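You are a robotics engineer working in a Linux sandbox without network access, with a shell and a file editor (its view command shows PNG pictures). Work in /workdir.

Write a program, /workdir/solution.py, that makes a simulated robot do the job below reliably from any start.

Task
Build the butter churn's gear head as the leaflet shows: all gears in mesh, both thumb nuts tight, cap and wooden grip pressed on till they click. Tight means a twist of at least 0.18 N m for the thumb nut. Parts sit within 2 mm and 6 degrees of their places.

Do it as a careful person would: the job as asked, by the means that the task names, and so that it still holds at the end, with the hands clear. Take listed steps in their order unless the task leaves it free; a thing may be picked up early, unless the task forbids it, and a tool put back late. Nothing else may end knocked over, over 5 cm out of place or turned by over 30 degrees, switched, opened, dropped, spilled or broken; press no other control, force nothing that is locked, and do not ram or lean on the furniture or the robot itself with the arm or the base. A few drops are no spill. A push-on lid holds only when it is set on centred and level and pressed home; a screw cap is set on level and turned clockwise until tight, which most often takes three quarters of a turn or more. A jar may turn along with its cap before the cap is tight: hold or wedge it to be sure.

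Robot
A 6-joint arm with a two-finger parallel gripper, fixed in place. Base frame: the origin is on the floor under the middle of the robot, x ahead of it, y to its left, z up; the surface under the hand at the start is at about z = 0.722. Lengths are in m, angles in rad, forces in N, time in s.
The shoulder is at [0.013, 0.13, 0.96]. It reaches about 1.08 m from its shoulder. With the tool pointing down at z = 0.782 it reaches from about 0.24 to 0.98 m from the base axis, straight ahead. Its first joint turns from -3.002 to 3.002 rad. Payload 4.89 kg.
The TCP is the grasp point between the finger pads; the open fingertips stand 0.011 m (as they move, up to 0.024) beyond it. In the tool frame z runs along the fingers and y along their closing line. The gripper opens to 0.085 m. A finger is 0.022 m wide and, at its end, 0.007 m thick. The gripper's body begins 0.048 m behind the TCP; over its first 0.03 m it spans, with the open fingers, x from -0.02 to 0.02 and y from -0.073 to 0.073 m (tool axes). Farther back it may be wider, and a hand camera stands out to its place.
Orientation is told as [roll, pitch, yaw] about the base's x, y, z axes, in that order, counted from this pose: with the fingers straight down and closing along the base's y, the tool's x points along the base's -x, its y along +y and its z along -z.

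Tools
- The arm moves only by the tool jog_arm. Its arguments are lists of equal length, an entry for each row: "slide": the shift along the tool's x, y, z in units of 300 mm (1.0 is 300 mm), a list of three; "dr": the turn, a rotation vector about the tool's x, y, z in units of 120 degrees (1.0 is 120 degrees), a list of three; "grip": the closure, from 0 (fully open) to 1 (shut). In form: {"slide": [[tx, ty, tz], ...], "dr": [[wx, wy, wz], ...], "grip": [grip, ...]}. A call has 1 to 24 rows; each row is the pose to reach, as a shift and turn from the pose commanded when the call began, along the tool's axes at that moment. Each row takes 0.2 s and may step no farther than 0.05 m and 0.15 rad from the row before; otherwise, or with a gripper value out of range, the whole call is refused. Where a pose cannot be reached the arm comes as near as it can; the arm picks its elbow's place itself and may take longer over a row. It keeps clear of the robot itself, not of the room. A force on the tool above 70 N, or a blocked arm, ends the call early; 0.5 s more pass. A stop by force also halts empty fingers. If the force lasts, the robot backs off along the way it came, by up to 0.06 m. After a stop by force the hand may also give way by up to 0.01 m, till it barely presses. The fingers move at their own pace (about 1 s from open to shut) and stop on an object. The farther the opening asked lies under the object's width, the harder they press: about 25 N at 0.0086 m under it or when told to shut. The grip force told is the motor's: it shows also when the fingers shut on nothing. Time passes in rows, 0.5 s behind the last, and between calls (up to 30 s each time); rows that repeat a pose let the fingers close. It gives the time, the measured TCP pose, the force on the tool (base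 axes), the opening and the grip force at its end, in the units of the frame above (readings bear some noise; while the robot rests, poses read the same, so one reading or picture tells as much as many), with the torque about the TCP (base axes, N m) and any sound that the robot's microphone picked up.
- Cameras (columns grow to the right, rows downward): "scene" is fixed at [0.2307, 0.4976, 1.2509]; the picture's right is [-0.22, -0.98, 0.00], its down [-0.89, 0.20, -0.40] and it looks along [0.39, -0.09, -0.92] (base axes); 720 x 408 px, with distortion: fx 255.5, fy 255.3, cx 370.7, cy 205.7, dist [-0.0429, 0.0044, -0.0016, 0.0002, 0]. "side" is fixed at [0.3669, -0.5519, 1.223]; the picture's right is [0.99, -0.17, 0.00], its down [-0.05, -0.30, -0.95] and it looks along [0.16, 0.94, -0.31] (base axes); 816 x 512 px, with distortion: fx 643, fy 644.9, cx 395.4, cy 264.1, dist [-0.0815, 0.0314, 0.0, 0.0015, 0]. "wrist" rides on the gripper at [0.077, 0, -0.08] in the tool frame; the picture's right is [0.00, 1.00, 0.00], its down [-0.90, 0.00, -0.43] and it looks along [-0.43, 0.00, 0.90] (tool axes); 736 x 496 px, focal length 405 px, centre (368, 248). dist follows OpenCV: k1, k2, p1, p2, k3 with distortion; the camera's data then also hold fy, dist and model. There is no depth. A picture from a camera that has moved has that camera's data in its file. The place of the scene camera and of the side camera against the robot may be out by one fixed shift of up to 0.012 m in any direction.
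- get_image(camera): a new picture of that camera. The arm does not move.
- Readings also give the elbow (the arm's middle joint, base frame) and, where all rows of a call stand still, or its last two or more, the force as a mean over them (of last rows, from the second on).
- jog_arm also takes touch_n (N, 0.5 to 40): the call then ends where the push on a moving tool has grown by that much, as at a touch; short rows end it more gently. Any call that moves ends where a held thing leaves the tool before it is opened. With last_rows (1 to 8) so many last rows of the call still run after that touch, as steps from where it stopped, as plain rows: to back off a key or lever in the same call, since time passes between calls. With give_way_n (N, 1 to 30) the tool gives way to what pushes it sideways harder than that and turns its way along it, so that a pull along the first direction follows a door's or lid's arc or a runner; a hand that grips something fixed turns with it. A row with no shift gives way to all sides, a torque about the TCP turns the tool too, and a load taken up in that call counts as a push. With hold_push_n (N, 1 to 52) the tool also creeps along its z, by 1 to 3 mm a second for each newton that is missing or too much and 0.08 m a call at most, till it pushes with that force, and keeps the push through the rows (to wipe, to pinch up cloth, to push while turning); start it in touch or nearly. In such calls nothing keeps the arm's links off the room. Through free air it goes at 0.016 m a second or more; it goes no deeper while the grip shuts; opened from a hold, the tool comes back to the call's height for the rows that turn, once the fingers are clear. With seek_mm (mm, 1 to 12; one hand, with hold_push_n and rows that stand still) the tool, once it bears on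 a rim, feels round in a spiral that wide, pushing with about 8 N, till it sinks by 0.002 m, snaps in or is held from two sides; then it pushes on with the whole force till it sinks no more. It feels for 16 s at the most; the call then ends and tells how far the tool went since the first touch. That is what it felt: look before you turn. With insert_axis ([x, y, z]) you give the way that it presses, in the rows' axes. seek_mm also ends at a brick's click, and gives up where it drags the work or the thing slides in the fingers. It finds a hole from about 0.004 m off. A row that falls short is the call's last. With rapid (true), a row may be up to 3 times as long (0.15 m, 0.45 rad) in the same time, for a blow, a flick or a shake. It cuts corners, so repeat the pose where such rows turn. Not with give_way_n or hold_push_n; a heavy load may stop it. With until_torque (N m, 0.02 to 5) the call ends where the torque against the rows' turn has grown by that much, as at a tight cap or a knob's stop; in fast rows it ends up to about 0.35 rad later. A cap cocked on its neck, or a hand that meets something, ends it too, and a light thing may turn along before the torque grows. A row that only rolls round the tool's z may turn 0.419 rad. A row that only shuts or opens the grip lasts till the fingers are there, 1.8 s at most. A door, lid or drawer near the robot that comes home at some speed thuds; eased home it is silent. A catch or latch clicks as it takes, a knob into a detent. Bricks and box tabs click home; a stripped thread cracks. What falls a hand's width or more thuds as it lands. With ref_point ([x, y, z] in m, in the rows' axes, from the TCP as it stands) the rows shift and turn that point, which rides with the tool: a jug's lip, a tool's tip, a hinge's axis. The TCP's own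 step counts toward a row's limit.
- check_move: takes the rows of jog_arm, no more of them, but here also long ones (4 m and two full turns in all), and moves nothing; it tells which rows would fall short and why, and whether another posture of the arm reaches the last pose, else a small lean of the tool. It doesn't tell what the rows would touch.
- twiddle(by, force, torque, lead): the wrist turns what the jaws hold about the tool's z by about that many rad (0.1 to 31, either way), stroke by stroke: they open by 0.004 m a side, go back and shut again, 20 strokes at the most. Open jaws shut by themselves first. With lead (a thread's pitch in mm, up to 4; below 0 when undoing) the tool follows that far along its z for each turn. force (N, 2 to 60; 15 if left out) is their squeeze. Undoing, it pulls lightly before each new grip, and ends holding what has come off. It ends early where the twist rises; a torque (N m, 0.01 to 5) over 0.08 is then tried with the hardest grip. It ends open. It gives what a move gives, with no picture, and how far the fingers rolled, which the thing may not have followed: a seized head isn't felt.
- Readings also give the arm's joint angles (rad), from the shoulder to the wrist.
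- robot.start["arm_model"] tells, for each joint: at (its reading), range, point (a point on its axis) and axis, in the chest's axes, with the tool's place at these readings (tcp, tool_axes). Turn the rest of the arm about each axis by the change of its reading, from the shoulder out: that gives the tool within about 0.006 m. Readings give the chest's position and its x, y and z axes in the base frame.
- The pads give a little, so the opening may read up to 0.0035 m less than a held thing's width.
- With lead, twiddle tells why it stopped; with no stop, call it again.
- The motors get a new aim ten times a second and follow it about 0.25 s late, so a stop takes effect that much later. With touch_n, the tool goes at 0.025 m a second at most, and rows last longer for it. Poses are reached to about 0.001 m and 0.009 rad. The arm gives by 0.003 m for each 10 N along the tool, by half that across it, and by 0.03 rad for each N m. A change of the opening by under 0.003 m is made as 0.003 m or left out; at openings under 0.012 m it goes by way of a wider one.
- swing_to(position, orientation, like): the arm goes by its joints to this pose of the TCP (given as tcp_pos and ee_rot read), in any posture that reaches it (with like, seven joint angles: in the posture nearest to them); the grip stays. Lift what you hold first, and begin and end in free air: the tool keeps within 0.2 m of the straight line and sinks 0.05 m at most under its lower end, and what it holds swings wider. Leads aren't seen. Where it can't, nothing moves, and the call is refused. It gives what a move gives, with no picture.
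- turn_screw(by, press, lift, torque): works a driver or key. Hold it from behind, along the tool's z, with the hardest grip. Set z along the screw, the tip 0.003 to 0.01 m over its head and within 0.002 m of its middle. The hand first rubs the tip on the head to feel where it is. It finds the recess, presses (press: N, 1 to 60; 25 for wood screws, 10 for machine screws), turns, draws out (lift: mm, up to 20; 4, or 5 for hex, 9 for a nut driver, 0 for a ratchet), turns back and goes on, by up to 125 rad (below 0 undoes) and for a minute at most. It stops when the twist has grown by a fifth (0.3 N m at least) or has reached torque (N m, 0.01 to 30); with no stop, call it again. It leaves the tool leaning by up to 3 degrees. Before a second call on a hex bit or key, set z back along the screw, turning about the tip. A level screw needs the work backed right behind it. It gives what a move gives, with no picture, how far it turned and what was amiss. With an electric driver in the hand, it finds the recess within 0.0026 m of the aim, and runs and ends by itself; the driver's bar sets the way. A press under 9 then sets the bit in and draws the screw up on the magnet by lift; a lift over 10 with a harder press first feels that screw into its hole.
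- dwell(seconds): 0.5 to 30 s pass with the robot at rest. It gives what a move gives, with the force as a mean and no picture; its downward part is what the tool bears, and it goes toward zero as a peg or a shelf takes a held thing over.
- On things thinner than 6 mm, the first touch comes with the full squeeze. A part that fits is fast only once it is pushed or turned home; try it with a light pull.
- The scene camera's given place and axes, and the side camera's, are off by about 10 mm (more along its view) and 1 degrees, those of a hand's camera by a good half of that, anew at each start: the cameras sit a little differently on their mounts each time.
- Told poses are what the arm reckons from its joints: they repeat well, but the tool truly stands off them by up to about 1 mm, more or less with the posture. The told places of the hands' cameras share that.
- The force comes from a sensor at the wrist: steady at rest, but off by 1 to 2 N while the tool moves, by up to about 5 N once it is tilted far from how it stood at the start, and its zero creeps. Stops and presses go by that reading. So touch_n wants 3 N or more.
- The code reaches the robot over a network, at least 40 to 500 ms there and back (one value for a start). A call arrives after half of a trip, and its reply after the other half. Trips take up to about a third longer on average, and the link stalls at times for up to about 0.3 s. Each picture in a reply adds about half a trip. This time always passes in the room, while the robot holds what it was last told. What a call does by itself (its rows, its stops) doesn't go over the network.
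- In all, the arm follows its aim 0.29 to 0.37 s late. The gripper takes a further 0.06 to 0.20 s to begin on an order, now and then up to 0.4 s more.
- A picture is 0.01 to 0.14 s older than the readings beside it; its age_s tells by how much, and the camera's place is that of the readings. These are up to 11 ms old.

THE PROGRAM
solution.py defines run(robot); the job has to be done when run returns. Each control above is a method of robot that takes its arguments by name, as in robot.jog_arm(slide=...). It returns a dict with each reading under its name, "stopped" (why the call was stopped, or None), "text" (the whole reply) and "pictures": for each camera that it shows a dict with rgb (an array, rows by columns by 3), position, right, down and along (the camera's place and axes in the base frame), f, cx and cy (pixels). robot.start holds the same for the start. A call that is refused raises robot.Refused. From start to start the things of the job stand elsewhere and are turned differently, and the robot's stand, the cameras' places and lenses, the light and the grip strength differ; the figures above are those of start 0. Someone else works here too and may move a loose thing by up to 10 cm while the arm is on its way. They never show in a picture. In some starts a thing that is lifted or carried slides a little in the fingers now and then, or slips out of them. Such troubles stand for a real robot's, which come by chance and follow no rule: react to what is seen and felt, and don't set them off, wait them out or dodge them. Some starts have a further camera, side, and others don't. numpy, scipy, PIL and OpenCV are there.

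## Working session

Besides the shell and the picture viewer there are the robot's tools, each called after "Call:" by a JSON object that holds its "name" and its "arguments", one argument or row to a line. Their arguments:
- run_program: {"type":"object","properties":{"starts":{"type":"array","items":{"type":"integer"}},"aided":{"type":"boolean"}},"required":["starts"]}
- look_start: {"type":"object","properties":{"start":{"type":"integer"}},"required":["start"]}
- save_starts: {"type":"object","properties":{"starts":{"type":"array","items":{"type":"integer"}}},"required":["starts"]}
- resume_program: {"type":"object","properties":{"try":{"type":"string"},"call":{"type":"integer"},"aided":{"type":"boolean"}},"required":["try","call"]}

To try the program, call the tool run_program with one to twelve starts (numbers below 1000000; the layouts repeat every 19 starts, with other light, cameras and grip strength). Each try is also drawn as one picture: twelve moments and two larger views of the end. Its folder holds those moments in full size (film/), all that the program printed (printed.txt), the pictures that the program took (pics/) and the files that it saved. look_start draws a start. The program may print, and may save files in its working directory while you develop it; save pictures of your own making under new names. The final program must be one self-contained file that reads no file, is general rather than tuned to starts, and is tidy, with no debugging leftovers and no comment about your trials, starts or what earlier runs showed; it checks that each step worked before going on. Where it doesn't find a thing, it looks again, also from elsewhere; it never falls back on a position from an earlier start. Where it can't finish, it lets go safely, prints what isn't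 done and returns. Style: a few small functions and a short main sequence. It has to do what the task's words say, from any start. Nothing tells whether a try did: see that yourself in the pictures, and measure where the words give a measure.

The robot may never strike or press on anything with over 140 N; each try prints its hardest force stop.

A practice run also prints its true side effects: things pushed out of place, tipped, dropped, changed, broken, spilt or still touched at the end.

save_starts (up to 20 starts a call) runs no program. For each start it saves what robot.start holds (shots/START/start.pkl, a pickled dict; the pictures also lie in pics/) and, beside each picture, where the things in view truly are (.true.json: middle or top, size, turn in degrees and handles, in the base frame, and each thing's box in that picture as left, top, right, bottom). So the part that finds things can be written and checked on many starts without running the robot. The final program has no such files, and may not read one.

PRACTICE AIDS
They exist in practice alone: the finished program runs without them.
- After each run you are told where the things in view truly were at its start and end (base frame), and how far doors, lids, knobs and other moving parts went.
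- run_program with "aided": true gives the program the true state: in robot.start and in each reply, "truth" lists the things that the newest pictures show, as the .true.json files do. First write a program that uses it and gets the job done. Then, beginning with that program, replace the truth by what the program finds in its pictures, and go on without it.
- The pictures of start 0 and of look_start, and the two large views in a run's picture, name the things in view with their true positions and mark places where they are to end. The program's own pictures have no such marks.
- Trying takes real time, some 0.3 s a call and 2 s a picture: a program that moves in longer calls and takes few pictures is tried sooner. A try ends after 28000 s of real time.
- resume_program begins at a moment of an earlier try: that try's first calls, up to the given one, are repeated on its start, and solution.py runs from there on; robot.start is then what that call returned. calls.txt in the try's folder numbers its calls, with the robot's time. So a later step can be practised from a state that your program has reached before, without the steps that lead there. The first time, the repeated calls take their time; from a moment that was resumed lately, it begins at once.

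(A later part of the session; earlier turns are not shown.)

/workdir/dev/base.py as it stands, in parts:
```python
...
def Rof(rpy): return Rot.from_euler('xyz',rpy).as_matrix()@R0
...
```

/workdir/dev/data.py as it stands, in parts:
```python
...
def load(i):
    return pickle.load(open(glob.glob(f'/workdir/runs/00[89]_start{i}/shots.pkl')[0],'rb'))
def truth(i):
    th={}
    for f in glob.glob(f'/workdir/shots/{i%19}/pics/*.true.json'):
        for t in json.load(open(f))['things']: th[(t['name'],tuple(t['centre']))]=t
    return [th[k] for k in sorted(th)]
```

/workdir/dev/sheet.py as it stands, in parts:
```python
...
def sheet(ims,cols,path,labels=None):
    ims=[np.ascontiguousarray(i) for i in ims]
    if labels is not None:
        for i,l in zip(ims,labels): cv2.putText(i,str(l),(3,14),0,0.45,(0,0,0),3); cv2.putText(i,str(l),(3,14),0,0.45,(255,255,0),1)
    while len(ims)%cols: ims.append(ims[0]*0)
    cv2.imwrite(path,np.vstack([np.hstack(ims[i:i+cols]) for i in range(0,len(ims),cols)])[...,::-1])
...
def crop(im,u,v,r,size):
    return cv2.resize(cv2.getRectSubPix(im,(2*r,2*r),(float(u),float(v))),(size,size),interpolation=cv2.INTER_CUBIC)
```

```bash
cd /workdir && cat dev/geo.py dev/sheet.py dev/data.py dev/e5.py tools_list.py && python tools_list.py | head -60
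```

```text
import numpy as np, cv2
def ray(p,u,v):
    K=np.array([[p['f'],0,p['cx']],[0,p.get('fy',p['f']),p['cy']],[0,0,1]])
    x,y=cv2.undistortPoints(np.array([[[u,v]]],float),K,np.array(p.get('dist',[0]*5),float))[0,0]
    d=x*np.array(p['right'])+y*np.array(p['down'])+np.array(p['along'])
    return np.array(p['position']),d/np.linalg.norm(d)
def onz(p,u,v,z):
    o,d=ray(p,u,v); return o+d*(z-o[2])/d[2]
def tri(rays):
    A=np.zeros((3,3));b=np.zeros(3)
    for o,d in rays:
        M=np.eye(3)-np.outer(d,d);A+=M;b+=M@o
    return np.linalg.solve(A,b)
import cv2,numpy as np
def sheet(ims,cols,path,labels=None):
    ims=[np.ascontiguousarray(i) for i in ims]
    if labels is not None:
        for i,l in zip(ims,labels): cv2.putText(i,str(l),(3,14),0,0.45,(0,0,0),3); cv2.putText(i,str(l),(3,14),0,0.45,(255,255,0),1)
    while len(ims)%cols: ims.append(ims[0]*0)
    cv2.imwrite(path,np.vstack([np.hstack(ims[i:i+cols]) for i in range(0,len(ims),cols)])[...,::-1])
def gam(im,g=0.65): return (255*(im/255.)**g).astype(np.uint8)
def crop(im,u,v,r,size):
    return cv2.resize(cv2.getRectSubPix(im,(2*r,2*r),(float(u),float(v))),(size,size),interpolation=cv2.INTER_CUBIC)
import pickle,glob,json,numpy as np
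def load(i):
    return pickle.load(open(glob.glob(f'/workdir/runs/00[89]_start{i}/shots.pkl')[0],'rb'))
def truth(i):
    th={}
    for f in glob.glob(f'/workdir/shots/{i%19}/pics/*.true.json'):
        for t in json.load(open(f))['things']: th[(t['name'],tuple(t['centre']))]=t
    return [th[k] for k in sorted(th)]
def run(robot):
    a=Arm(robot)
    a.go([a.p[0],a.p[1],0.98],grip=1)
    for rho,azs in [(0.56,np.linspace(88,0,6)),(0.80,np.linspace(0,84,7))]:
        for az in np.radians(azs):
            a.go([rho*np.cos(az),rho*np.sin(az),0.94],Rdown(az,0.1 if rho<0.7 else 0)); a.go(); a.shot('survey')
    T=a.shots[-1]['truth']+robot.start['truth']+a.shots[-4]['truth']
    c=np.array([t for t in T if t['name']=='gear case'][0]['centre']); c[2]=0.75
    a.go([c[0]-.05,c[1]-.05,0.94],Rdown(0.8))
    for yaw,pitch,dist in [(-80,12,.26),(-30,-12,.29),(20,14,.26),(70,-18,.3),(120,5,.27),(165,14,.26)]:
        p,R=a.view(c,np.radians(yaw),np.radians(pitch),dist)
        if posture(p,R)[0]>0.812 or p[2]<0.88: print('skip',yaw,pitch,p); continue
        a.go(p,R); a.go(); a.shot('case')
    a.save()
import pickle,json,glob
import numpy as np
for i in range(19):
    s=pickle.load(open(f'shots/{i}/start.pkl','rb'))
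    th={}
    for f in glob.glob(f'shots/{i}/pics/*.true.json'):
        for t in json.load(open(f))['things']:
            th[(t['name'],tuple(t['centre']))]=t
    print('==',i,s['tcp_pos'],s['ee_rot'],list(s['pictures']),len(th), s['pictures']['wrist']['f'],s['pictures']['wrist']['rgb'].shape, s['chest position'])
    for k in sorted(th):
        t=th[k]
        print('   %-12s'%t['name'],t['centre'],t['size'],t['yaw'],t['tilt'],t['foot_top_z'],'r=%.2f'%np.hypot(*t['centre'][:2]), {a:b for a,b in t.items() if a not in('name','centre','size','yaw','tilt','foot_top_z','box')} or '')
== 0 [0.4529, 0.2851, 1.0174] [0.0, -0.002, 0.002] ['scene', 'wrist', 'side'] 16 404.6 (496, 736, 3) [0.0001, -0.0, 0.96]
   axle cap     [0.451, 0.503, 0.735] [0.022, 0.022, 0.017] -63.0 34 [0.72, 0.75] r=0.68 
   bridge       [0.865, 0.385, 0.746] [0.238, 0.038, 0.006] -45.0 0 [0.743, 0.749] r=0.95 
   collar       [0.843, 0.175, 0.738] [0.016, 0.015, 0.014] 72.0 0 [0.731, 0.745] r=0.86 
   collar       [0.846, 0.301, 0.738] [0.016, 0.015, 0.014] -123.0 0 [0.731, 0.745] r=0.90 
   crank        [0.358, 0.84, 0.749] [0.11, 0.032, 0.036] 95.0 0 [0.731, 0.767] r=0.91 
   double gear  [0.657, 0.653, 0.746] [0.059, 0.059, 0.031] -110.0 0 [0.731, 0.762] r=0.93 
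   drive gear   [0.286, 0.735, 0.76] [0.074, 0.074, 0.057] 111.0 0 [0.731, 0.788] r=0.79 
   gear case    [0.602, 0.403, 0.778] [0.25, 0.104, 0.1] -149.0 1 [0.725, 0.832] r=0.72 
   pillar       [0.765, 0.341, 0.747] [0.018, 0.017, 0.032] 164.0 0 [0.731, 0.763] r=0.84 
   pillar       [0.781, 0.594, 0.747] [0.018, 0.017, 0.032] -135.0 0 [0.731, 0.763] r=0.98 
   pinion       [0.511, 0.518, 0.739] [0.034, 0.034, 0.017] 61.0 0 [0.731, 0.748] r=0.73 
   pinion       [0.916, 0.188, 0.739] [0.034, 0.034, 0.017] 101.0 0 [0.731, 0.748] r=0.94 
   thumb nut    [0.706, 0.32, 0.738] [0.027, 0.026, 0.014] 148.0 0 [0.731, 0.745] r=0.78 
   thumb nut    [0.743, 0.545, 0.738] [0.027, 0.026, 0.014] -119.0 0 [0.731, 0.745] r=0.92 
   wide bush    [0.523, 0.665, 0.737] [0.022, 0.021, 0.011] -14.0 0 [0.731, 0.742] r=0.85 
   wooden grip  [0.556, 0.78, 0.744] [0.027, 0.027, 0.052] 85.0 86 [0.728, 0.759] r=0.96 
== 1 [0.4799, 0.2845, 1.0004] [0.0, 0.0, 0.0] ['scene', 'wrist', 'side'] 16 404.6 (496, 736, 3) [0.0, -0.0001, 0.96]
   axle cap     [0.356, 0.701, 0.739] [0.022, 0.022, 0.017] 177.0 0 [0.731, 0.748] r=0.79 
   bridge       [0.901, 0.208, 0.746] [0.238, 0.038, 0.006] -45.0 0 [0.743, 0.749] r=0.92 
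   collar       [0.631, 0.176, 0.729] [0.016, 0.015, 0.014] 171.0 0 [0.722, 0.736] r=0.66 
   collar       [0.735, 0.093, 0.738] [0.016, 0.015, 0.014] -96.0 0 [0.731, 0.745] r=0.74 
   crank        [0.598, 0.556, 0.749] [0.11, 0.032, 0.036] -127.0 0 [0.731, 0.767] r=0.82 
   double gear  [0.356, 0.6, 0.746] [0.059, 0.059, 0.031] 46.0 0 [0.731, 0.762] r=0.70 
   drive gear   [0.511, 0.689, 0.76] [0.074, 0.074, 0.057] -36.0 0 [0.731, 0.788] r=0.86 
   gear case    [0.564, 0.353, 0.779] [0.25, 0.104, 0.1] -144.0 1 [0.727, 0.831] r=0.67 
   pillar       [0.651, 0.216, 0.747] [0.018, 0.017, 0.032] -123.0 0 [0.731, 0.763] r=0.69 
   pillar       [0.942, 0.3, 0.747] [0.018, 0.017, 0.032] -46.0 0 [0.731, 0.763] r=0.99 
   pinion       [0.788, 0.054, 0.739] [0.034, 0.034, 0.017] 14.0 0 [0.731, 0.748] r=0.79 
   pinion       [0.931, 0.048, 0.739] [0.034, 0.034, 0.017] 43.0 0 [0.731, 0.748] r=0.93 
   thumb nut    [0.59, 0.224, 0.732] [0.027, 0.026, 0.014] 61.0 45 [0.716, 0.749] r=0.63 
   thumb nut    [0.999, 0.098, 0.738] [0.027, 0.026, 0.014] -41.0 0 [0.731, 0.745] r=1.00 
   wide bush    [0.666, 0.263, 0.737] [0.022, 0.021, 0.011] 137.0 0 [0.731, 0.742] r=0.72 
   wooden grip  [0.49, 0.58, 0.744] [0.027, 0.027, 0.052] -31.0 86 [0.728, 0.759] r=0.76 
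== 2 [0.4912, 0.3136, 1.0529] [0.0, 0.0, 0.002] ['scene', 'wrist', 'side'] 16 404.6 (496, 736, 3) [0.0001, -0.0001, 0.96]
   axle cap     [0.708, 0.444, 0.739] [0.022, 0.022, 0.017] -81.0 0 [0.731, 0.748] r=0.84 
   bridge       [0.81, 0.235, 0.746] [0.238, 0.038, 0.006] -45.0 0 [0.743, 0.749] r=0.84 
   collar       [0.77, 0.16, 0.738] [0.016, 0.015, 0.014] -132.0 0 [0.731, 0.745] r=0.79 
   collar       [0.853, 0.091, 0.738] [0.016, 0.015, 0.014] -93.0 0 [0.731, 0.745] r=0.86 
   crank        [0.244, 0.586, 0.749] [0.11, 0.032, 0.036] 42.0 0 [0.731, 0.767] r=0.63 
   double gear  [0.34, 0.49, 0.746] [0.059, 0.059, 0.031] -63.0 0 [0.731, 0.762] r=0.60 
   drive gear   [0.37, 0.746, 0.76] [0.074, 0.074, 0.057] -133.0 0 [0.731, 0.788] r=0.83 
   gear case    [0.589, 0.422, 0.781] [0.25, 0.104, 0.1] 142.0 0 [0.731, 0.83] r=0.72 
   pillar       [0.59, 0.287, 0.747] [0.018, 0.017, 0.032] 168.0 0 [0.731, 0.763] r=0.66 
   pillar       [0.685, 0.198, 0.747] [0.018, 0.017, 0.032] -163.0 0 [0.731, 0.763] r=0.71 
   pinion       [0.567, 0.176, 0.735] [0.034, 0.034, 0.017] 156.0 19 [0.72, 0.751] r=0.59 
   pinion       [0.78, 0.02, 0.739] [0.034, 0.034, 0.017] 98.0 0 [0.731, 0.748] r=0.78 
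   thumb nut    [0.827, 0.314, 0.738] [0.027, 0.026, 0.014] 129.0 0 [0.731, 0.745] r=0.88 
   thumb nut    [0.872, 0.284, 0.738] [0.027, 0.026, 0.014] 39.0 0 [0.731, 0.745] r=0.92 
   wide bush    [0.377, 0.639, 0.737] [0.022, 0.021, 0.011] 165.0 0 [0.731, 0.742] r=0.74 
   wooden grip  [0.359, 0.386, 0.741] [0.027, 0.027, 0.052] -92.0 71 [0.718, 0.763] r=0.53 
== 3 [0.3067, 0.4892, 1.0011] [0.0, 0.0, 0.0] ['scene', 'wrist', 'side'] 16 404.6 (496, 736, 3) [0.0001, 0.0001, 0.96]
   axle cap     [0.409, 0.674, 0.739] [0.022, 0.022, 0.017] 180.0 0 [0.731, 0.748] r=0.79 
   bridge       [0.865, 0.243, 0.746] [0.238, 0.038, 0.006] -45.0 0 [0.743, 0.749] r=0.90 
   collar       [0.58, 0.227, 0.729] [0.016, 0.015, 0.014] 57.0 0 [0.722, 0.736] r=0.62 
   collar       [0.714, 0.095, 0.729] [0.016, 0.015, 0.014] 51.0 0 [0.722, 0.736] r=0.72 
   crank        [0.225, 0.632, 0.749] [0.11, 0.032, 0.036] -134.0 0 [0.731, 0.767] r=0.67 
   double gear  [0.292, 0.588, 0.746] [0.059, 0.059, 0.031] 34.0 0 [0.731, 0.762] r=0.66 
   drive gear   [0.445, 0.453, 0.76] [0.074, 0.074, 0.057] 32.0 0 [0.731, 0.788] r=0.64 
   gear case    [0.632, 0.42, 0.781] [0.25, 0.104, 0.1] -45.0 0 [0.731, 0.83] r=0.76 Traceback (most recent call last):
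  File "/workdir/tools_list.py", line 12, in <module>
    print('   %-12s'%t['name'],t['centre'],t['size'],t['yaw'],t['tilt'],t['foot_top_z'],'r=%.2f'%np.hypot(*t['centre'][:2]), {a:b for a,b in t.items() if a not in('name','centre','size','yaw','tilt','foot_top_z','box')} or '')
    ~~~~~^^^^^^^^^^^^^^^^^^^^^^^^^^^^^^^^^^^^^^^^^^^^^^^^^^^^^^^^^^^^^^^^^^^^^^^^^^^^^^^^^^^^^^^^^^^^^^^^^^^^^^^^^^^^^^^^^^^^^^^^^^^^^^^^^^^^^^^^^^^^^^^^^^^^^^^^^^^^^^^^^^^^^^^^^^^^^^^^^^^^^^^^^^^^^^^^^^^^^^^^^^^^^^^^^^^^^^^^^
BrokenPipeError: [Errno 32] Broken pipe
```

View /workdir/start0/pics/000_scene.png

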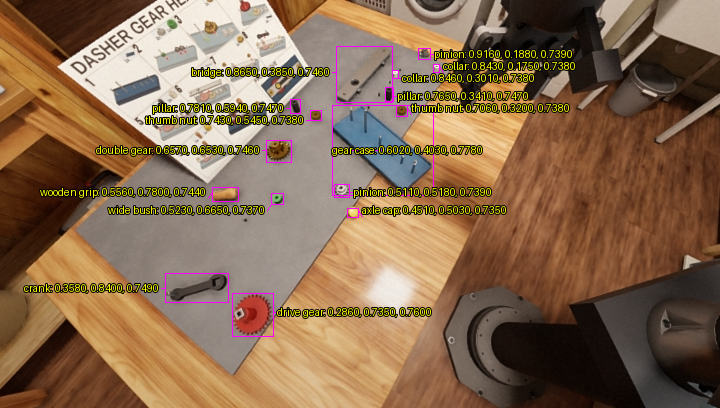

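```bash
cd /workdir && python -c "
import sys; sys.path.insert(0,'dev')
from data import *; from sheet import *
S=load(2)
sheet([s['rgb'] for s in S if s['name']=='case'][:4],2,'pics/t.png')
print(S[0].keys()); print({k:v for k,v in S[0].items() if k not in ('rgb','truth')})
"; cat shots/2/pics/*wrist.true.json | head -60; ls pics
```

```text
dict_keys(['position', 'right', 'down', 'along', 'f', 'cx', 'cy', 'age_s', 'rgb', 'tcp', 'R', 'name', 'truth', 'width', 'q'])
{'position': array([0.0171, 0.4934, 1.0281]), 'right': array([-9.995e-01,  3.240e-02,  5.000e-04]), 'down': array([0.0306, 0.9406, 0.3383]), 'along': array([ 0.0106,  0.3381, -0.941 ]), 'f': 404.6, 'cx': 368.0, 'cy': 248.0, 'age_s': 0.042, 'tcp': array([0.0195, 0.5604, 0.9407]), 'R': array([[-0.0346155 , -0.99938572, -0.00547192],
       [-0.99440186,  0.03498878, -0.09970321],
       [ 0.09983342,  0.00199001, -0.99500218]]), 'name': 'survey', 'width': 0.0, 'q': [1.407, 0.288, 0.0, 1.749, 1.937, 1.583, -0.129]}
{"time_s": 0.0, "things": [{"name": "gear case", "centre": [0.589, 0.422, 0.781], "size": [0.25, 0.104, 0.1], "yaw": 142.0, "tilt": 0, "foot_top_z": [0.731, 0.83], "box": [359, 111, 601, 348]}, {"name": "wide bush", "centre": [0.377, 0.639, 0.737], "size": [0.022, 0.021, 0.011], "yaw": 165.0, "tilt": 0, "foot_top_z": [0.731, 0.742], "box": [732, 2, 736, 20]}, {"name": "pinion", "centre": [0.567, 0.176, 0.735], "size": [0.034, 0.034, 0.017], "yaw": 156.0, "tilt": 19, "foot_top_z": [0.72, 0.751], "box": [218, 205, 252, 239]}, {"name": "collar", "centre": [0.77, 0.16, 0.738], "size": [0.016, 0.015, 0.014], "yaw": -132.0, "tilt": 0, "foot_top_z": [0.731, 0.745], "box": [236, 368, 251, 386]}, {"name": "pinion", "centre": [0.78, 0.02, 0.739], "size": [0.034, 0.034, 0.017], "yaw": 98.0, "tilt": 0, "foot_top_z":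 [0.731, 0.748], "box": [117, 370, 143, 395]}, {"name": "collar", "centre": [0.853, 0.091, 0.738], "size": [0.016, 0.015, 0.014], "yaw": -93.0, "tilt": 0, "foot_top_z": [0.731, 0.745]}, {"name": "double gear", "centre": [0.34, 0.49, 0.746], "size": [0.059, 0.059, 0.031], "yaw": -63.0, "tilt": 0, "foot_top_z": [0.731, 0.762]}, {"name": "drive gear", "centre": [0.37, 0.746, 0.76], "size": [0.074, 0.074, 0.057], "yaw": -133.0, "tilt": 0, "foot_top_z": [0.731, 0.788]}, {"name": "pillar", "centre": [0.59, 0.287, 0.747], "size": [0.018, 0.017, 0.032], "yaw": 168.0, "tilt": 0, "foot_top_z": [0.731, 0.763], "box": [331, 233, 350, 261]}, {"name": "pillar", "centre": [0.685, 0.198, 0.747], "size": [0.018, 0.017, 0.032], "yaw": -163.0, "tilt": 0, "foot_top_z": [0.731, 0.763], "box": [253, 309, 275, 339]}, {"name": "bridge", "centre": [0.81, 0.235, 0.746], "size": [0.238, 0.038, 0.006], "yaw": -45.0, "tilt": 0, "foot_top_z": [0.743, 0.749], "box": [236, 340, 384, 462]}, {"name": "crank", "centre": [0.244, 0.586, 0.749], "size": [0.11, 0.032, 0.036], "yaw": 42.0, "tilt": 0, "foot_top_z": [0.731, 0.767]}, {"name": "thumb nut", "centre": [0.827, 0.314, 0.738], "size": [0.027, 0.026, 0.014], "yaw": 129.0, "tilt": 0, "foot_top_z": [0.731, 0.745], "box": [358, 400, 379, 421]}, {"name": "thumb nut", "centre": [0.872, 0.284, 0.738], "size": [0.027, 0.026, 0.014], "yaw": 39.0, "tilt": 0, "foot_top_z": [0.731, 0.745], "box": [336, 426, 357, 446]}, {"name": "axle cap", "centre": [0.708, 0.444, 0.739], "size": [0.022, 0.022, 0.017], "yaw": -81.0, "tilt": 0, "foot_top_z": [0.731, 0.748], "box": [467, 322, 489, 344]}, {"name": "wooden grip", "centre": [0.359, 0.386, 0.741], "size": [0.027, 0.027, 0.052], "yaw": -92.0, "tilt": 71, "foot_top_z": [0.718, 0.763], "box": [452, 0, 482, 9]}]}a.png
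all_scene.png
all_side.png
all_wrist.png
b.png
c.png
leaf0.png
leaf1.png
leaf2.png
leaf3.png
leaf4.png
t.png
```

View /workdir/pics/t.png

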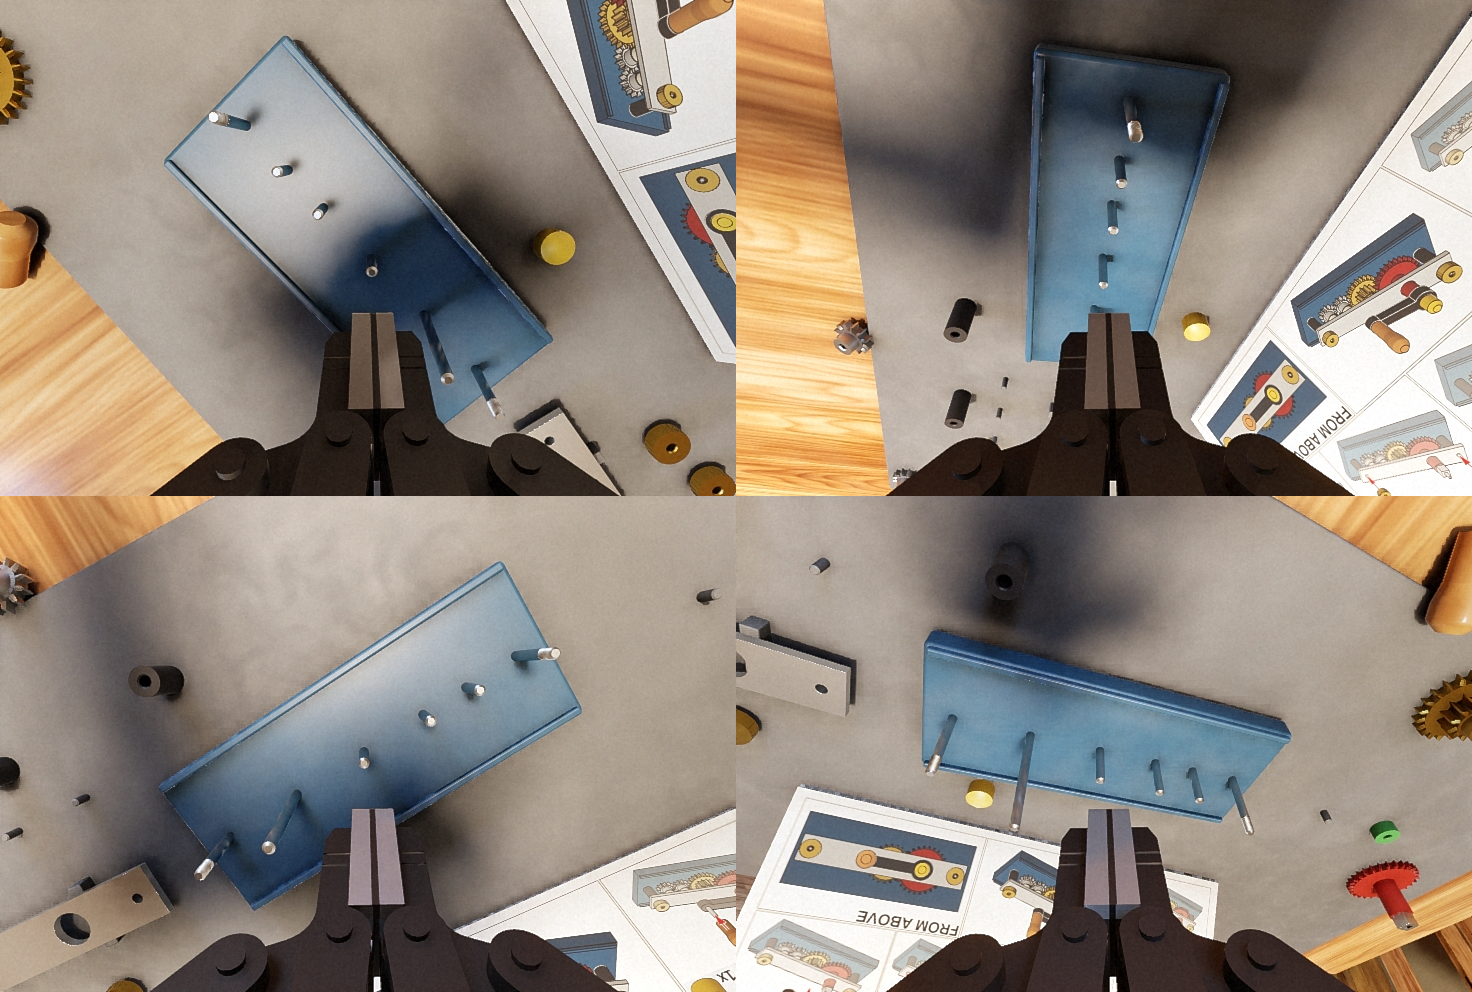

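```bash
cd /workdir && python -c "
import sys,pickle; sys.path.insert(0,'dev')
from data import *; from sheet import *
for r in ['004_start0','006_start13','007_start9']:
    S=pickle.load(open(f'runs/{r}/shots.pkl','rb')); print(r,[ (i,s['name']) for i,s in enumerate(S)])
"; python -c "
from PIL import Image
for i in range(5): print(Image.open(f'/workdir/pics/leaf{i}.png').size)"
```

```text
004_start0 [(0, 'bush'), (1, 'pinion'), (2, 'collar'), (3, 'double'), (4, 'drive'), (5, 'pillar'), (6, 'bridge'), (7, 'crank'), (8, 'nut'), (9, 'cap'), (10, 'grip'), (11, 'case'), (12, 'case'), (13, 'case'), (14, 'case'), (15, 'caseside')]
006_start13 [(0, 'wide bush'), (1, 'wide bush'), (2, 'wide bush'), (3, 'wide bush'), (4, 'pinion'), (5, 'pinion'), (6, 'pinion'), (7, 'pinion'), (8, 'collar'), (9, 'collar'), (10, 'collar'), (11, 'collar'), (12, 'double gear'), (13, 'double gear'), (14, 'double gear'), (15, 'double gear'), (16, 'drive gear'), (17, 'drive gear'), (18, 'drive gear'), (19, 'drive gear'), (20, 'pillar'), (21, 'pillar'), (22, 'pillar'), (23, 'pillar'), (24, 'bridge'), (25, 'bridge'), (26, 'bridge'), (27, 'bridge'), (28, 'crank'), (29, 'crank'), (30, 'crank'), (31, 'crank'), (32, 'thumb nut'), (33, 'thumb nut'), (34, 'thumb nut'), (35, 'thumb nut'), (36, 'axle cap'), (37, 'axle cap'), (38, 'axle cap'), (39, 'axle cap'), (40, 'wooden grip'), (41, 'wooden grip'), (42, 'wooden grip'), (43, 'wooden grip'), (44, 'case'), (45, 'case'), (46, 'case'), (47, 'case'), (48, 'case'), (49, 'case'), (50, 'case'), (51, 'case'), (52, 'case'), (53, 'case'), (54, 'case'), (55, 'case'), (56, 'case'), (57, 'case'), (58, 'fingers'), (59, 'fingers'), (60, 'fingers'), (61, 'fingers'), (62, 'fingers'), (63, 'fingers'), (64, 'fingers')]
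007_start9 [(0, 'hand'), (1, 'hand'), (2, 'hand'), (3, 'hand'), (4, 'hand'), (5, 'case'), (6, 'case'), (7, 'case'), (8, 'case'), (9, 'case'), (10, 'case'), (11, 'case'), (12, 'case'), (13, 'case'), (14, 'case'), (15, 'case'), (16, 'case'), (17, 'case'), (18, 'case')]
(1472, 992)
(1472, 992)
(1472, 992)
(1472, 992)
(1472, 992)
```

View /workdir/pics/leaf0.png

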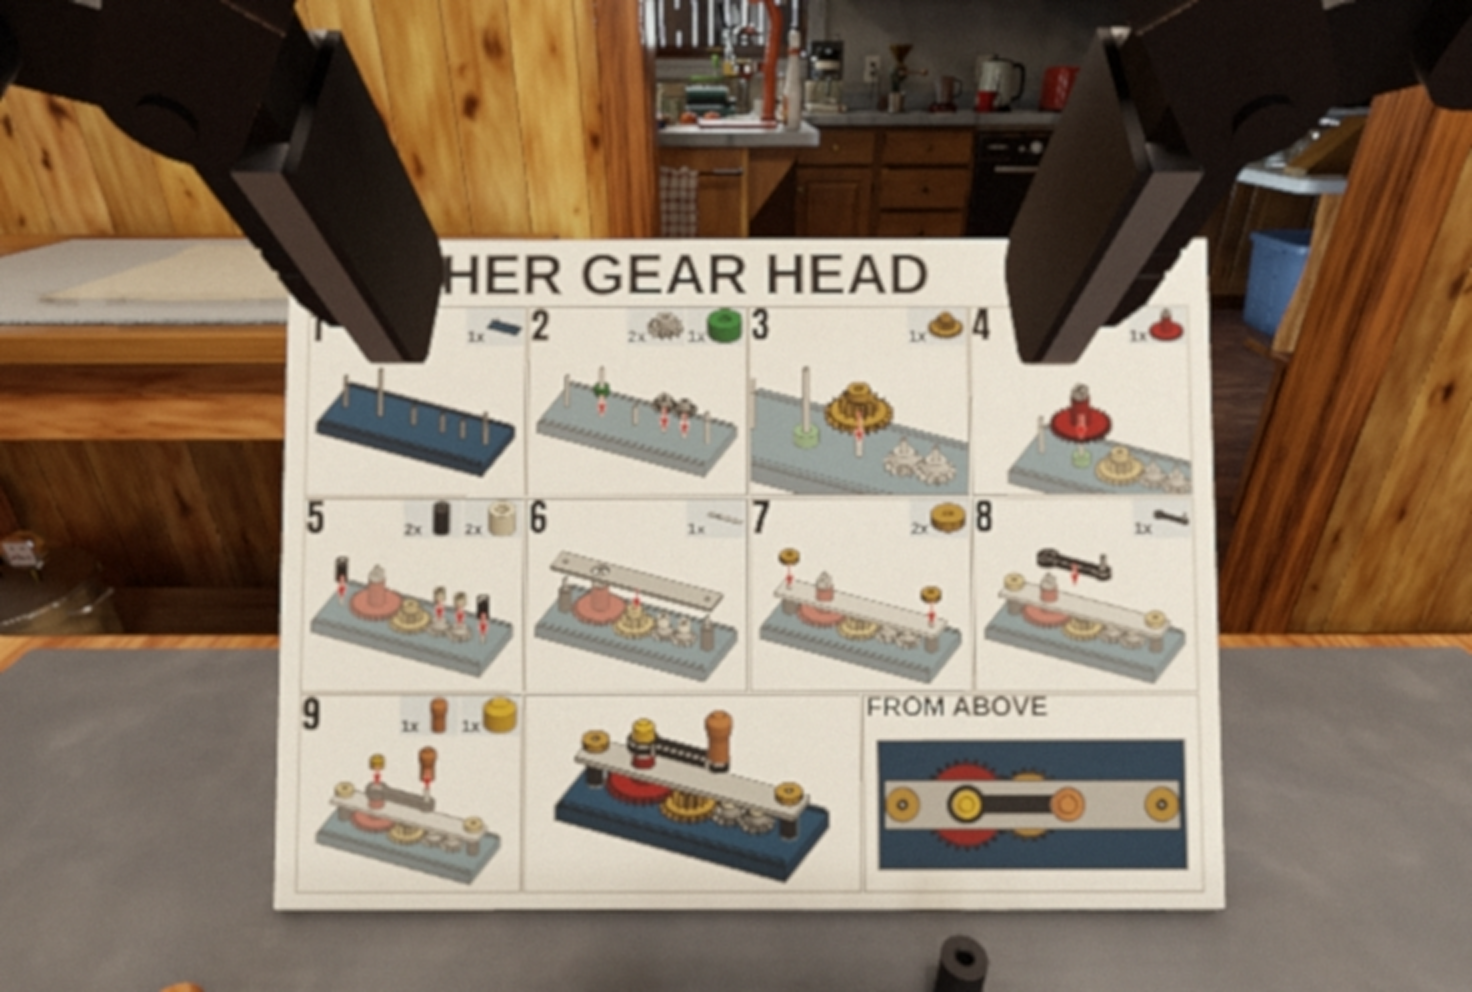

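```bash
cd /workdir && cat > /tmp/v.py <<'E'
import sys,pickle; sys.path.insert(0,'dev')
from data import *; from sheet import *
S=pickle.load(open(f'runs/006_start13/shots.pkl','rb'))
T=truth(13)
def proj(s,P):
    d=np.array(P)-s['position']; z=d@s['along']; return s['cx']+s['f']*(d@s['right'])/z, s['cy']+s['f']*(d@s['down'])/z, z
ims=[];L=[]
for i,s in enumerate(S[:44]):
    c=[t for t in T if t['name']==s['name']]
    best=min(c,key=lambda t:np.hypot(*(np.array(proj(s,t['centre'])[:2])-[368,200])))
    u,v,z=proj(s,best['centre']); r=int(max(best['size'])*0.75*404/z)+8
    ims.append(gam(crop(s['rgb'],u,v,r,190),0.75)[::-1,::-1]); L.append(i)
sheet(ims,8,'pics/t.png',L)
E
python /tmp/v.py
```

```text
(no output)
```

View /workdir/pics/t.png

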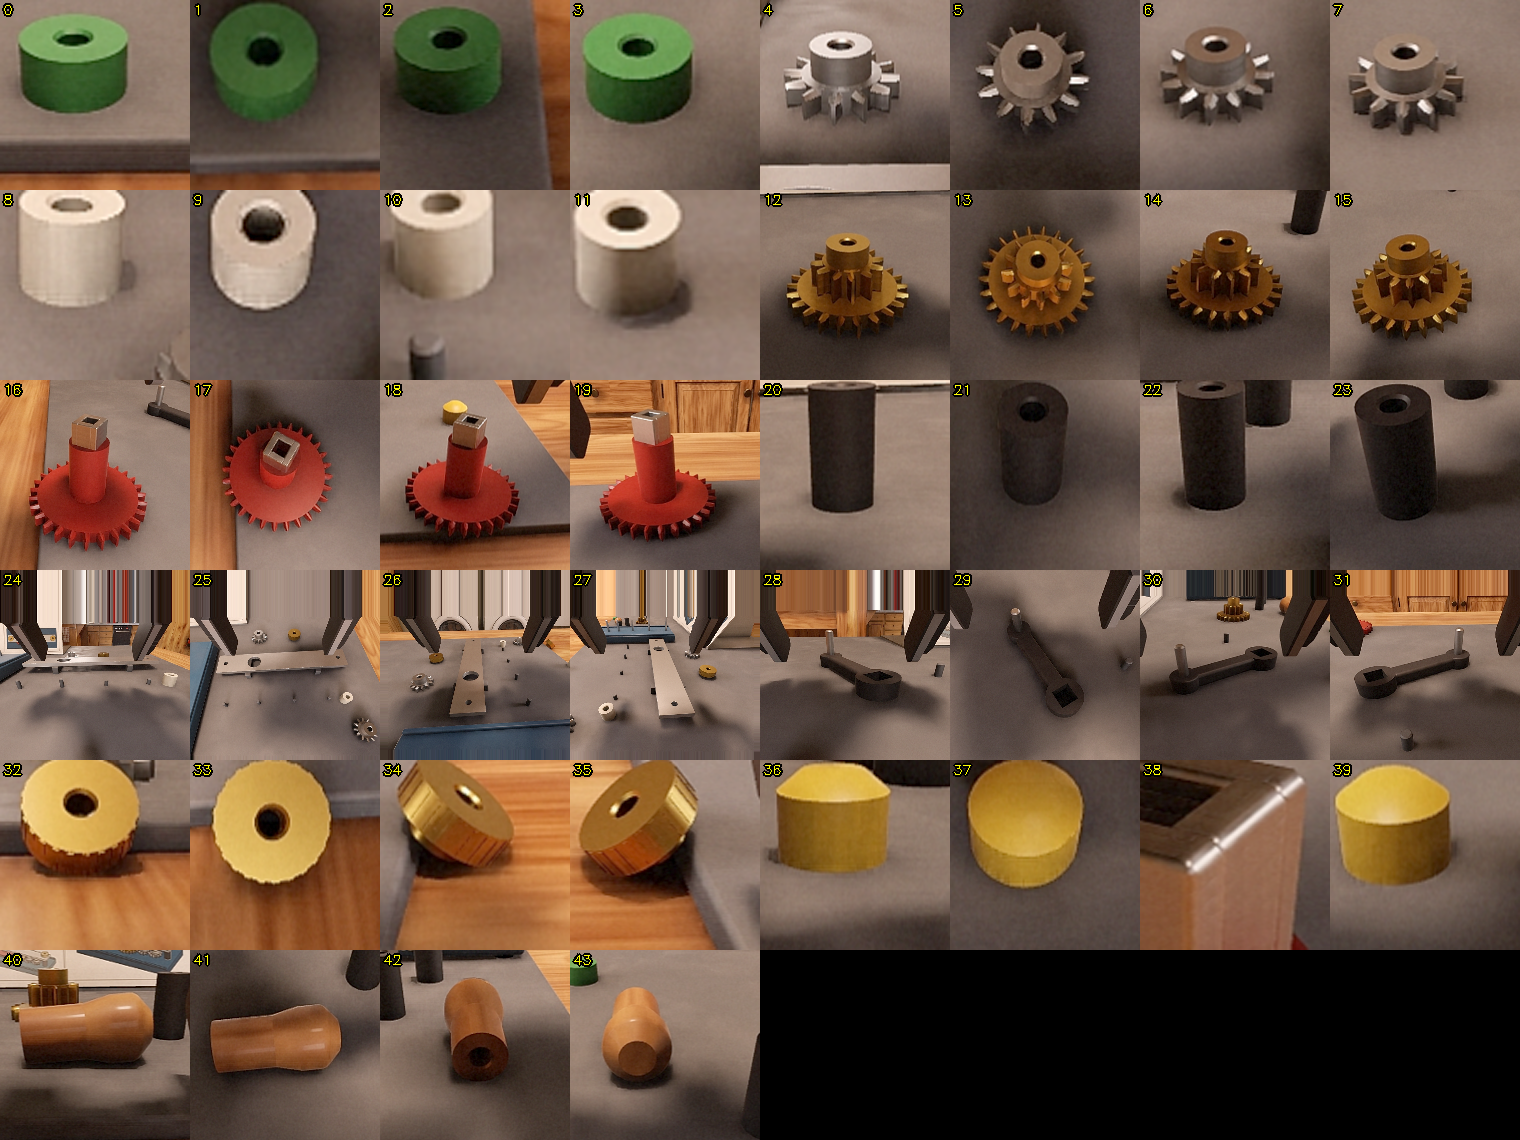

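```bash
cd /workdir && cat > /tmp/v.py <<'E'
import sys,pickle; sys.path.insert(0,'dev')
from data import *; from sheet import *
S=pickle.load(open(f'runs/006_start13/shots.pkl','rb'))
F=[s for s in S if s['name']=='fingers']
sheet([gam(s['rgb'],0.55) for s in [F[0],F[2],F[3],F[5]]],2,'pics/t.png',[s['width'] for s in [F[0],F[2],F[3],F[5]]])
print([s['width'] for s in F])
for i in range(19):
    s=pickle.load(open(f'shots/{i}/start.pkl','rb')); w=s['pictures']['wrist']
    sys.path.insert(0,'dev')
    from base import *
    R=Rof(s['ee_rot']); print(i,w['f'],w['cx'],w['cy'],w['rgb'].shape,(R.T@(w['position']-np.array(s['tcp_pos']))).round(4),(R.T@w['along']).round(3),[k for k in w if k not in('position','right','down','along','f','cx','cy','age_s','rgb')])
E
python /tmp/v.py
```

```text
[0.0685, 0.0512, 0.0344, 0.0252, 0.0172, 0.0084, 0.0]
0 404.6 368.0 248.0 (496, 736, 3) [ 0.0755 -0.0007 -0.0802] [-0.431 -0.002  0.902] []
1 404.6 368.0 248.0 (496, 736, 3) [ 0.0755 -0.0006 -0.0803] [-0.429  0.001  0.904] []
2 404.6 368.0 248.0 (496, 736, 3) [ 0.0771  0.0019 -0.0802] [-0.43   0.001  0.903] []
3 404.6 368.0 248.0 (496, 736, 3) [ 0.0778 -0.0015 -0.08  ] [-0.431  0.001  0.902] []
4 404.6 368.0 248.0 (496, 736, 3) [ 0.0781  0.0014 -0.0802] [-0.432 -0.001  0.902] []
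5 404.6 368.0 248.0 (496, 736, 3) [ 0.0777  0.0019 -0.0802] [-0.432 -0.     0.902] []
6 404.6 368.0 248.0 (496, 736, 3) [ 0.0768  0.0004 -0.0798] [-0.429 -0.001  0.903] []
7 404.6 368.0 248.0 (496, 736, 3) [ 0.076  -0.0015 -0.0801] [-0.43  -0.002  0.903] []
8 404.6 368.0 248.0 (496, 736, 3) [ 0.0779 -0.0008 -0.0799] [-0.43  -0.     0.903] []
9 404.6 368.0 248.0 (496, 736, 3) [ 0.0781 -0.0009 -0.08  ] [-0.429 -0.001  0.903] []
10 404.6 368.0 248.0 (496, 736, 3) [ 0.0755  0.0006 -0.0801] [-0.431 -0.     0.902] []
11 404.6 368.0 248.0 (496, 736, 3) [ 0.0764 -0.0011 -0.08  ] [-0.431  0.002  0.902] []
12 404.6 368.0 248.0 (496, 736, 3) [ 0.0771  0.0014 -0.0799] [-0.429 -0.     0.903] []
13 404.6 368.0 248.0 (496, 736, 3) [ 0.0759 -0.0013 -0.0802] [-0.431 -0.     0.902] []
14 404.6 368.0 248.0 (496, 736, 3) [ 0.0778 -0.0016 -0.0801] [-0.431  0.     0.902] []
15 404.6 368.0 248.0 (496, 736, 3) [ 0.0777 -0.0006 -0.0798] [-0.43  -0.     0.903] []
16 404.6 368.0 248.0 (496, 736, 3) [ 0.0756  0.0005 -0.0804] [-0.429  0.002  0.903] []
17 404.6 368.0 248.0 (496, 736, 3) [ 0.0775 -0.0018 -0.0798] [-0.431  0.002  0.902] []
18 404.6 368.0 248.0 (496, 736, 3) [ 0.076  -0.0014 -0.0802] [-0.43  -0.     0.903] []
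```

View /workdir/pics/t.png

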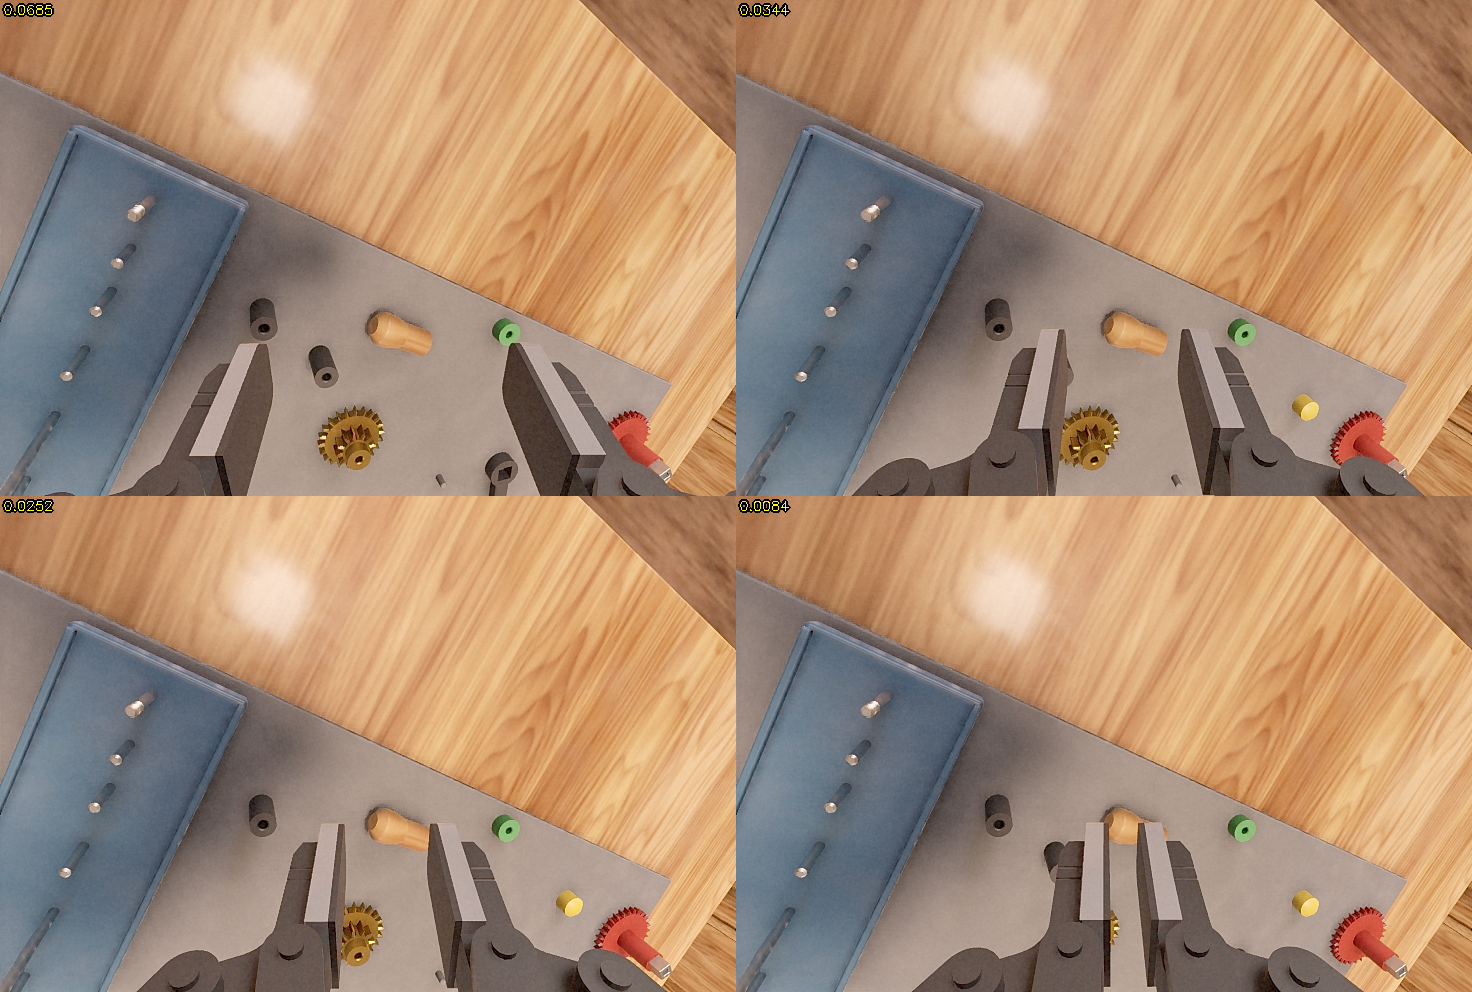

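```bash
cd /workdir && cat > /tmp/v.py <<'E'
import sys,pickle; sys.path.insert(0,'dev')
from data import *; from sheet import *
S=pickle.load(open(f'runs/006_start13/shots.pkl','rb'))
C=[s for s in S if s['name']=='case']
sheet([gam(s['rgb'],0.7) for s in [C[0],C[3],C[7],C[11]]],2,'pics/t.png')
E
python /tmp/v.py; cat dev/e3.py
```

```text
def run(robot):
    a=Arm(robot)
    T=[t for t in robot.start['truth']]
    done=set()
    for t in T:
        n=t['name']; c=np.array(t['centre'])
        if n in done or n=='gear case': continue
        if np.hypot(*c[:2])>0.93: continue
        done.add(n)
        for yaw,pitch,dist in [(45,-35,0.17),(45,0,0.2),(-45,-25,0.19),(135,-25,0.19)]:
            p,R=a.view(c,np.radians(yaw),np.radians(pitch),dist)
            if n in('bridge',): p,R=a.view(c,np.radians(yaw),np.radians(pitch),dist+.05)
            p[2]=max(p[2],0.80)
            a.go([a.p[0],a.p[1],0.93]); a.go([p[0],p[1],0.93],R); r=a.go(p,R)
            if r['stopped']: print(n,yaw,r['stopped'])
            a.shot(n)
    c=np.array([t for t in T if t['name']=='gear case'][0]['centre'])
    a.go([a.p[0],a.p[1],0.95])
    for yaw in [-90,-45,0,45,90,135,170]:
        for pitch,dist in [(0,.22),(-25,.27)]:
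            p,R=a.view(c,np.radians(yaw),np.radians(pitch),dist)
            r=a.go(p,R)
            if r['stopped']: print(yaw,r['stopped'])
            a.shot('case')
    a.go([0.5,0.35,0.95],Rdown(0.8))
    for g in [0.2,0.4,0.6,0.7,0.8,0.9,1.0]:
        a.go(grip=g); print(g,a.r['gripper_width'],a.r['grasp_force']); a.shot('fingers')
    a.save()
```

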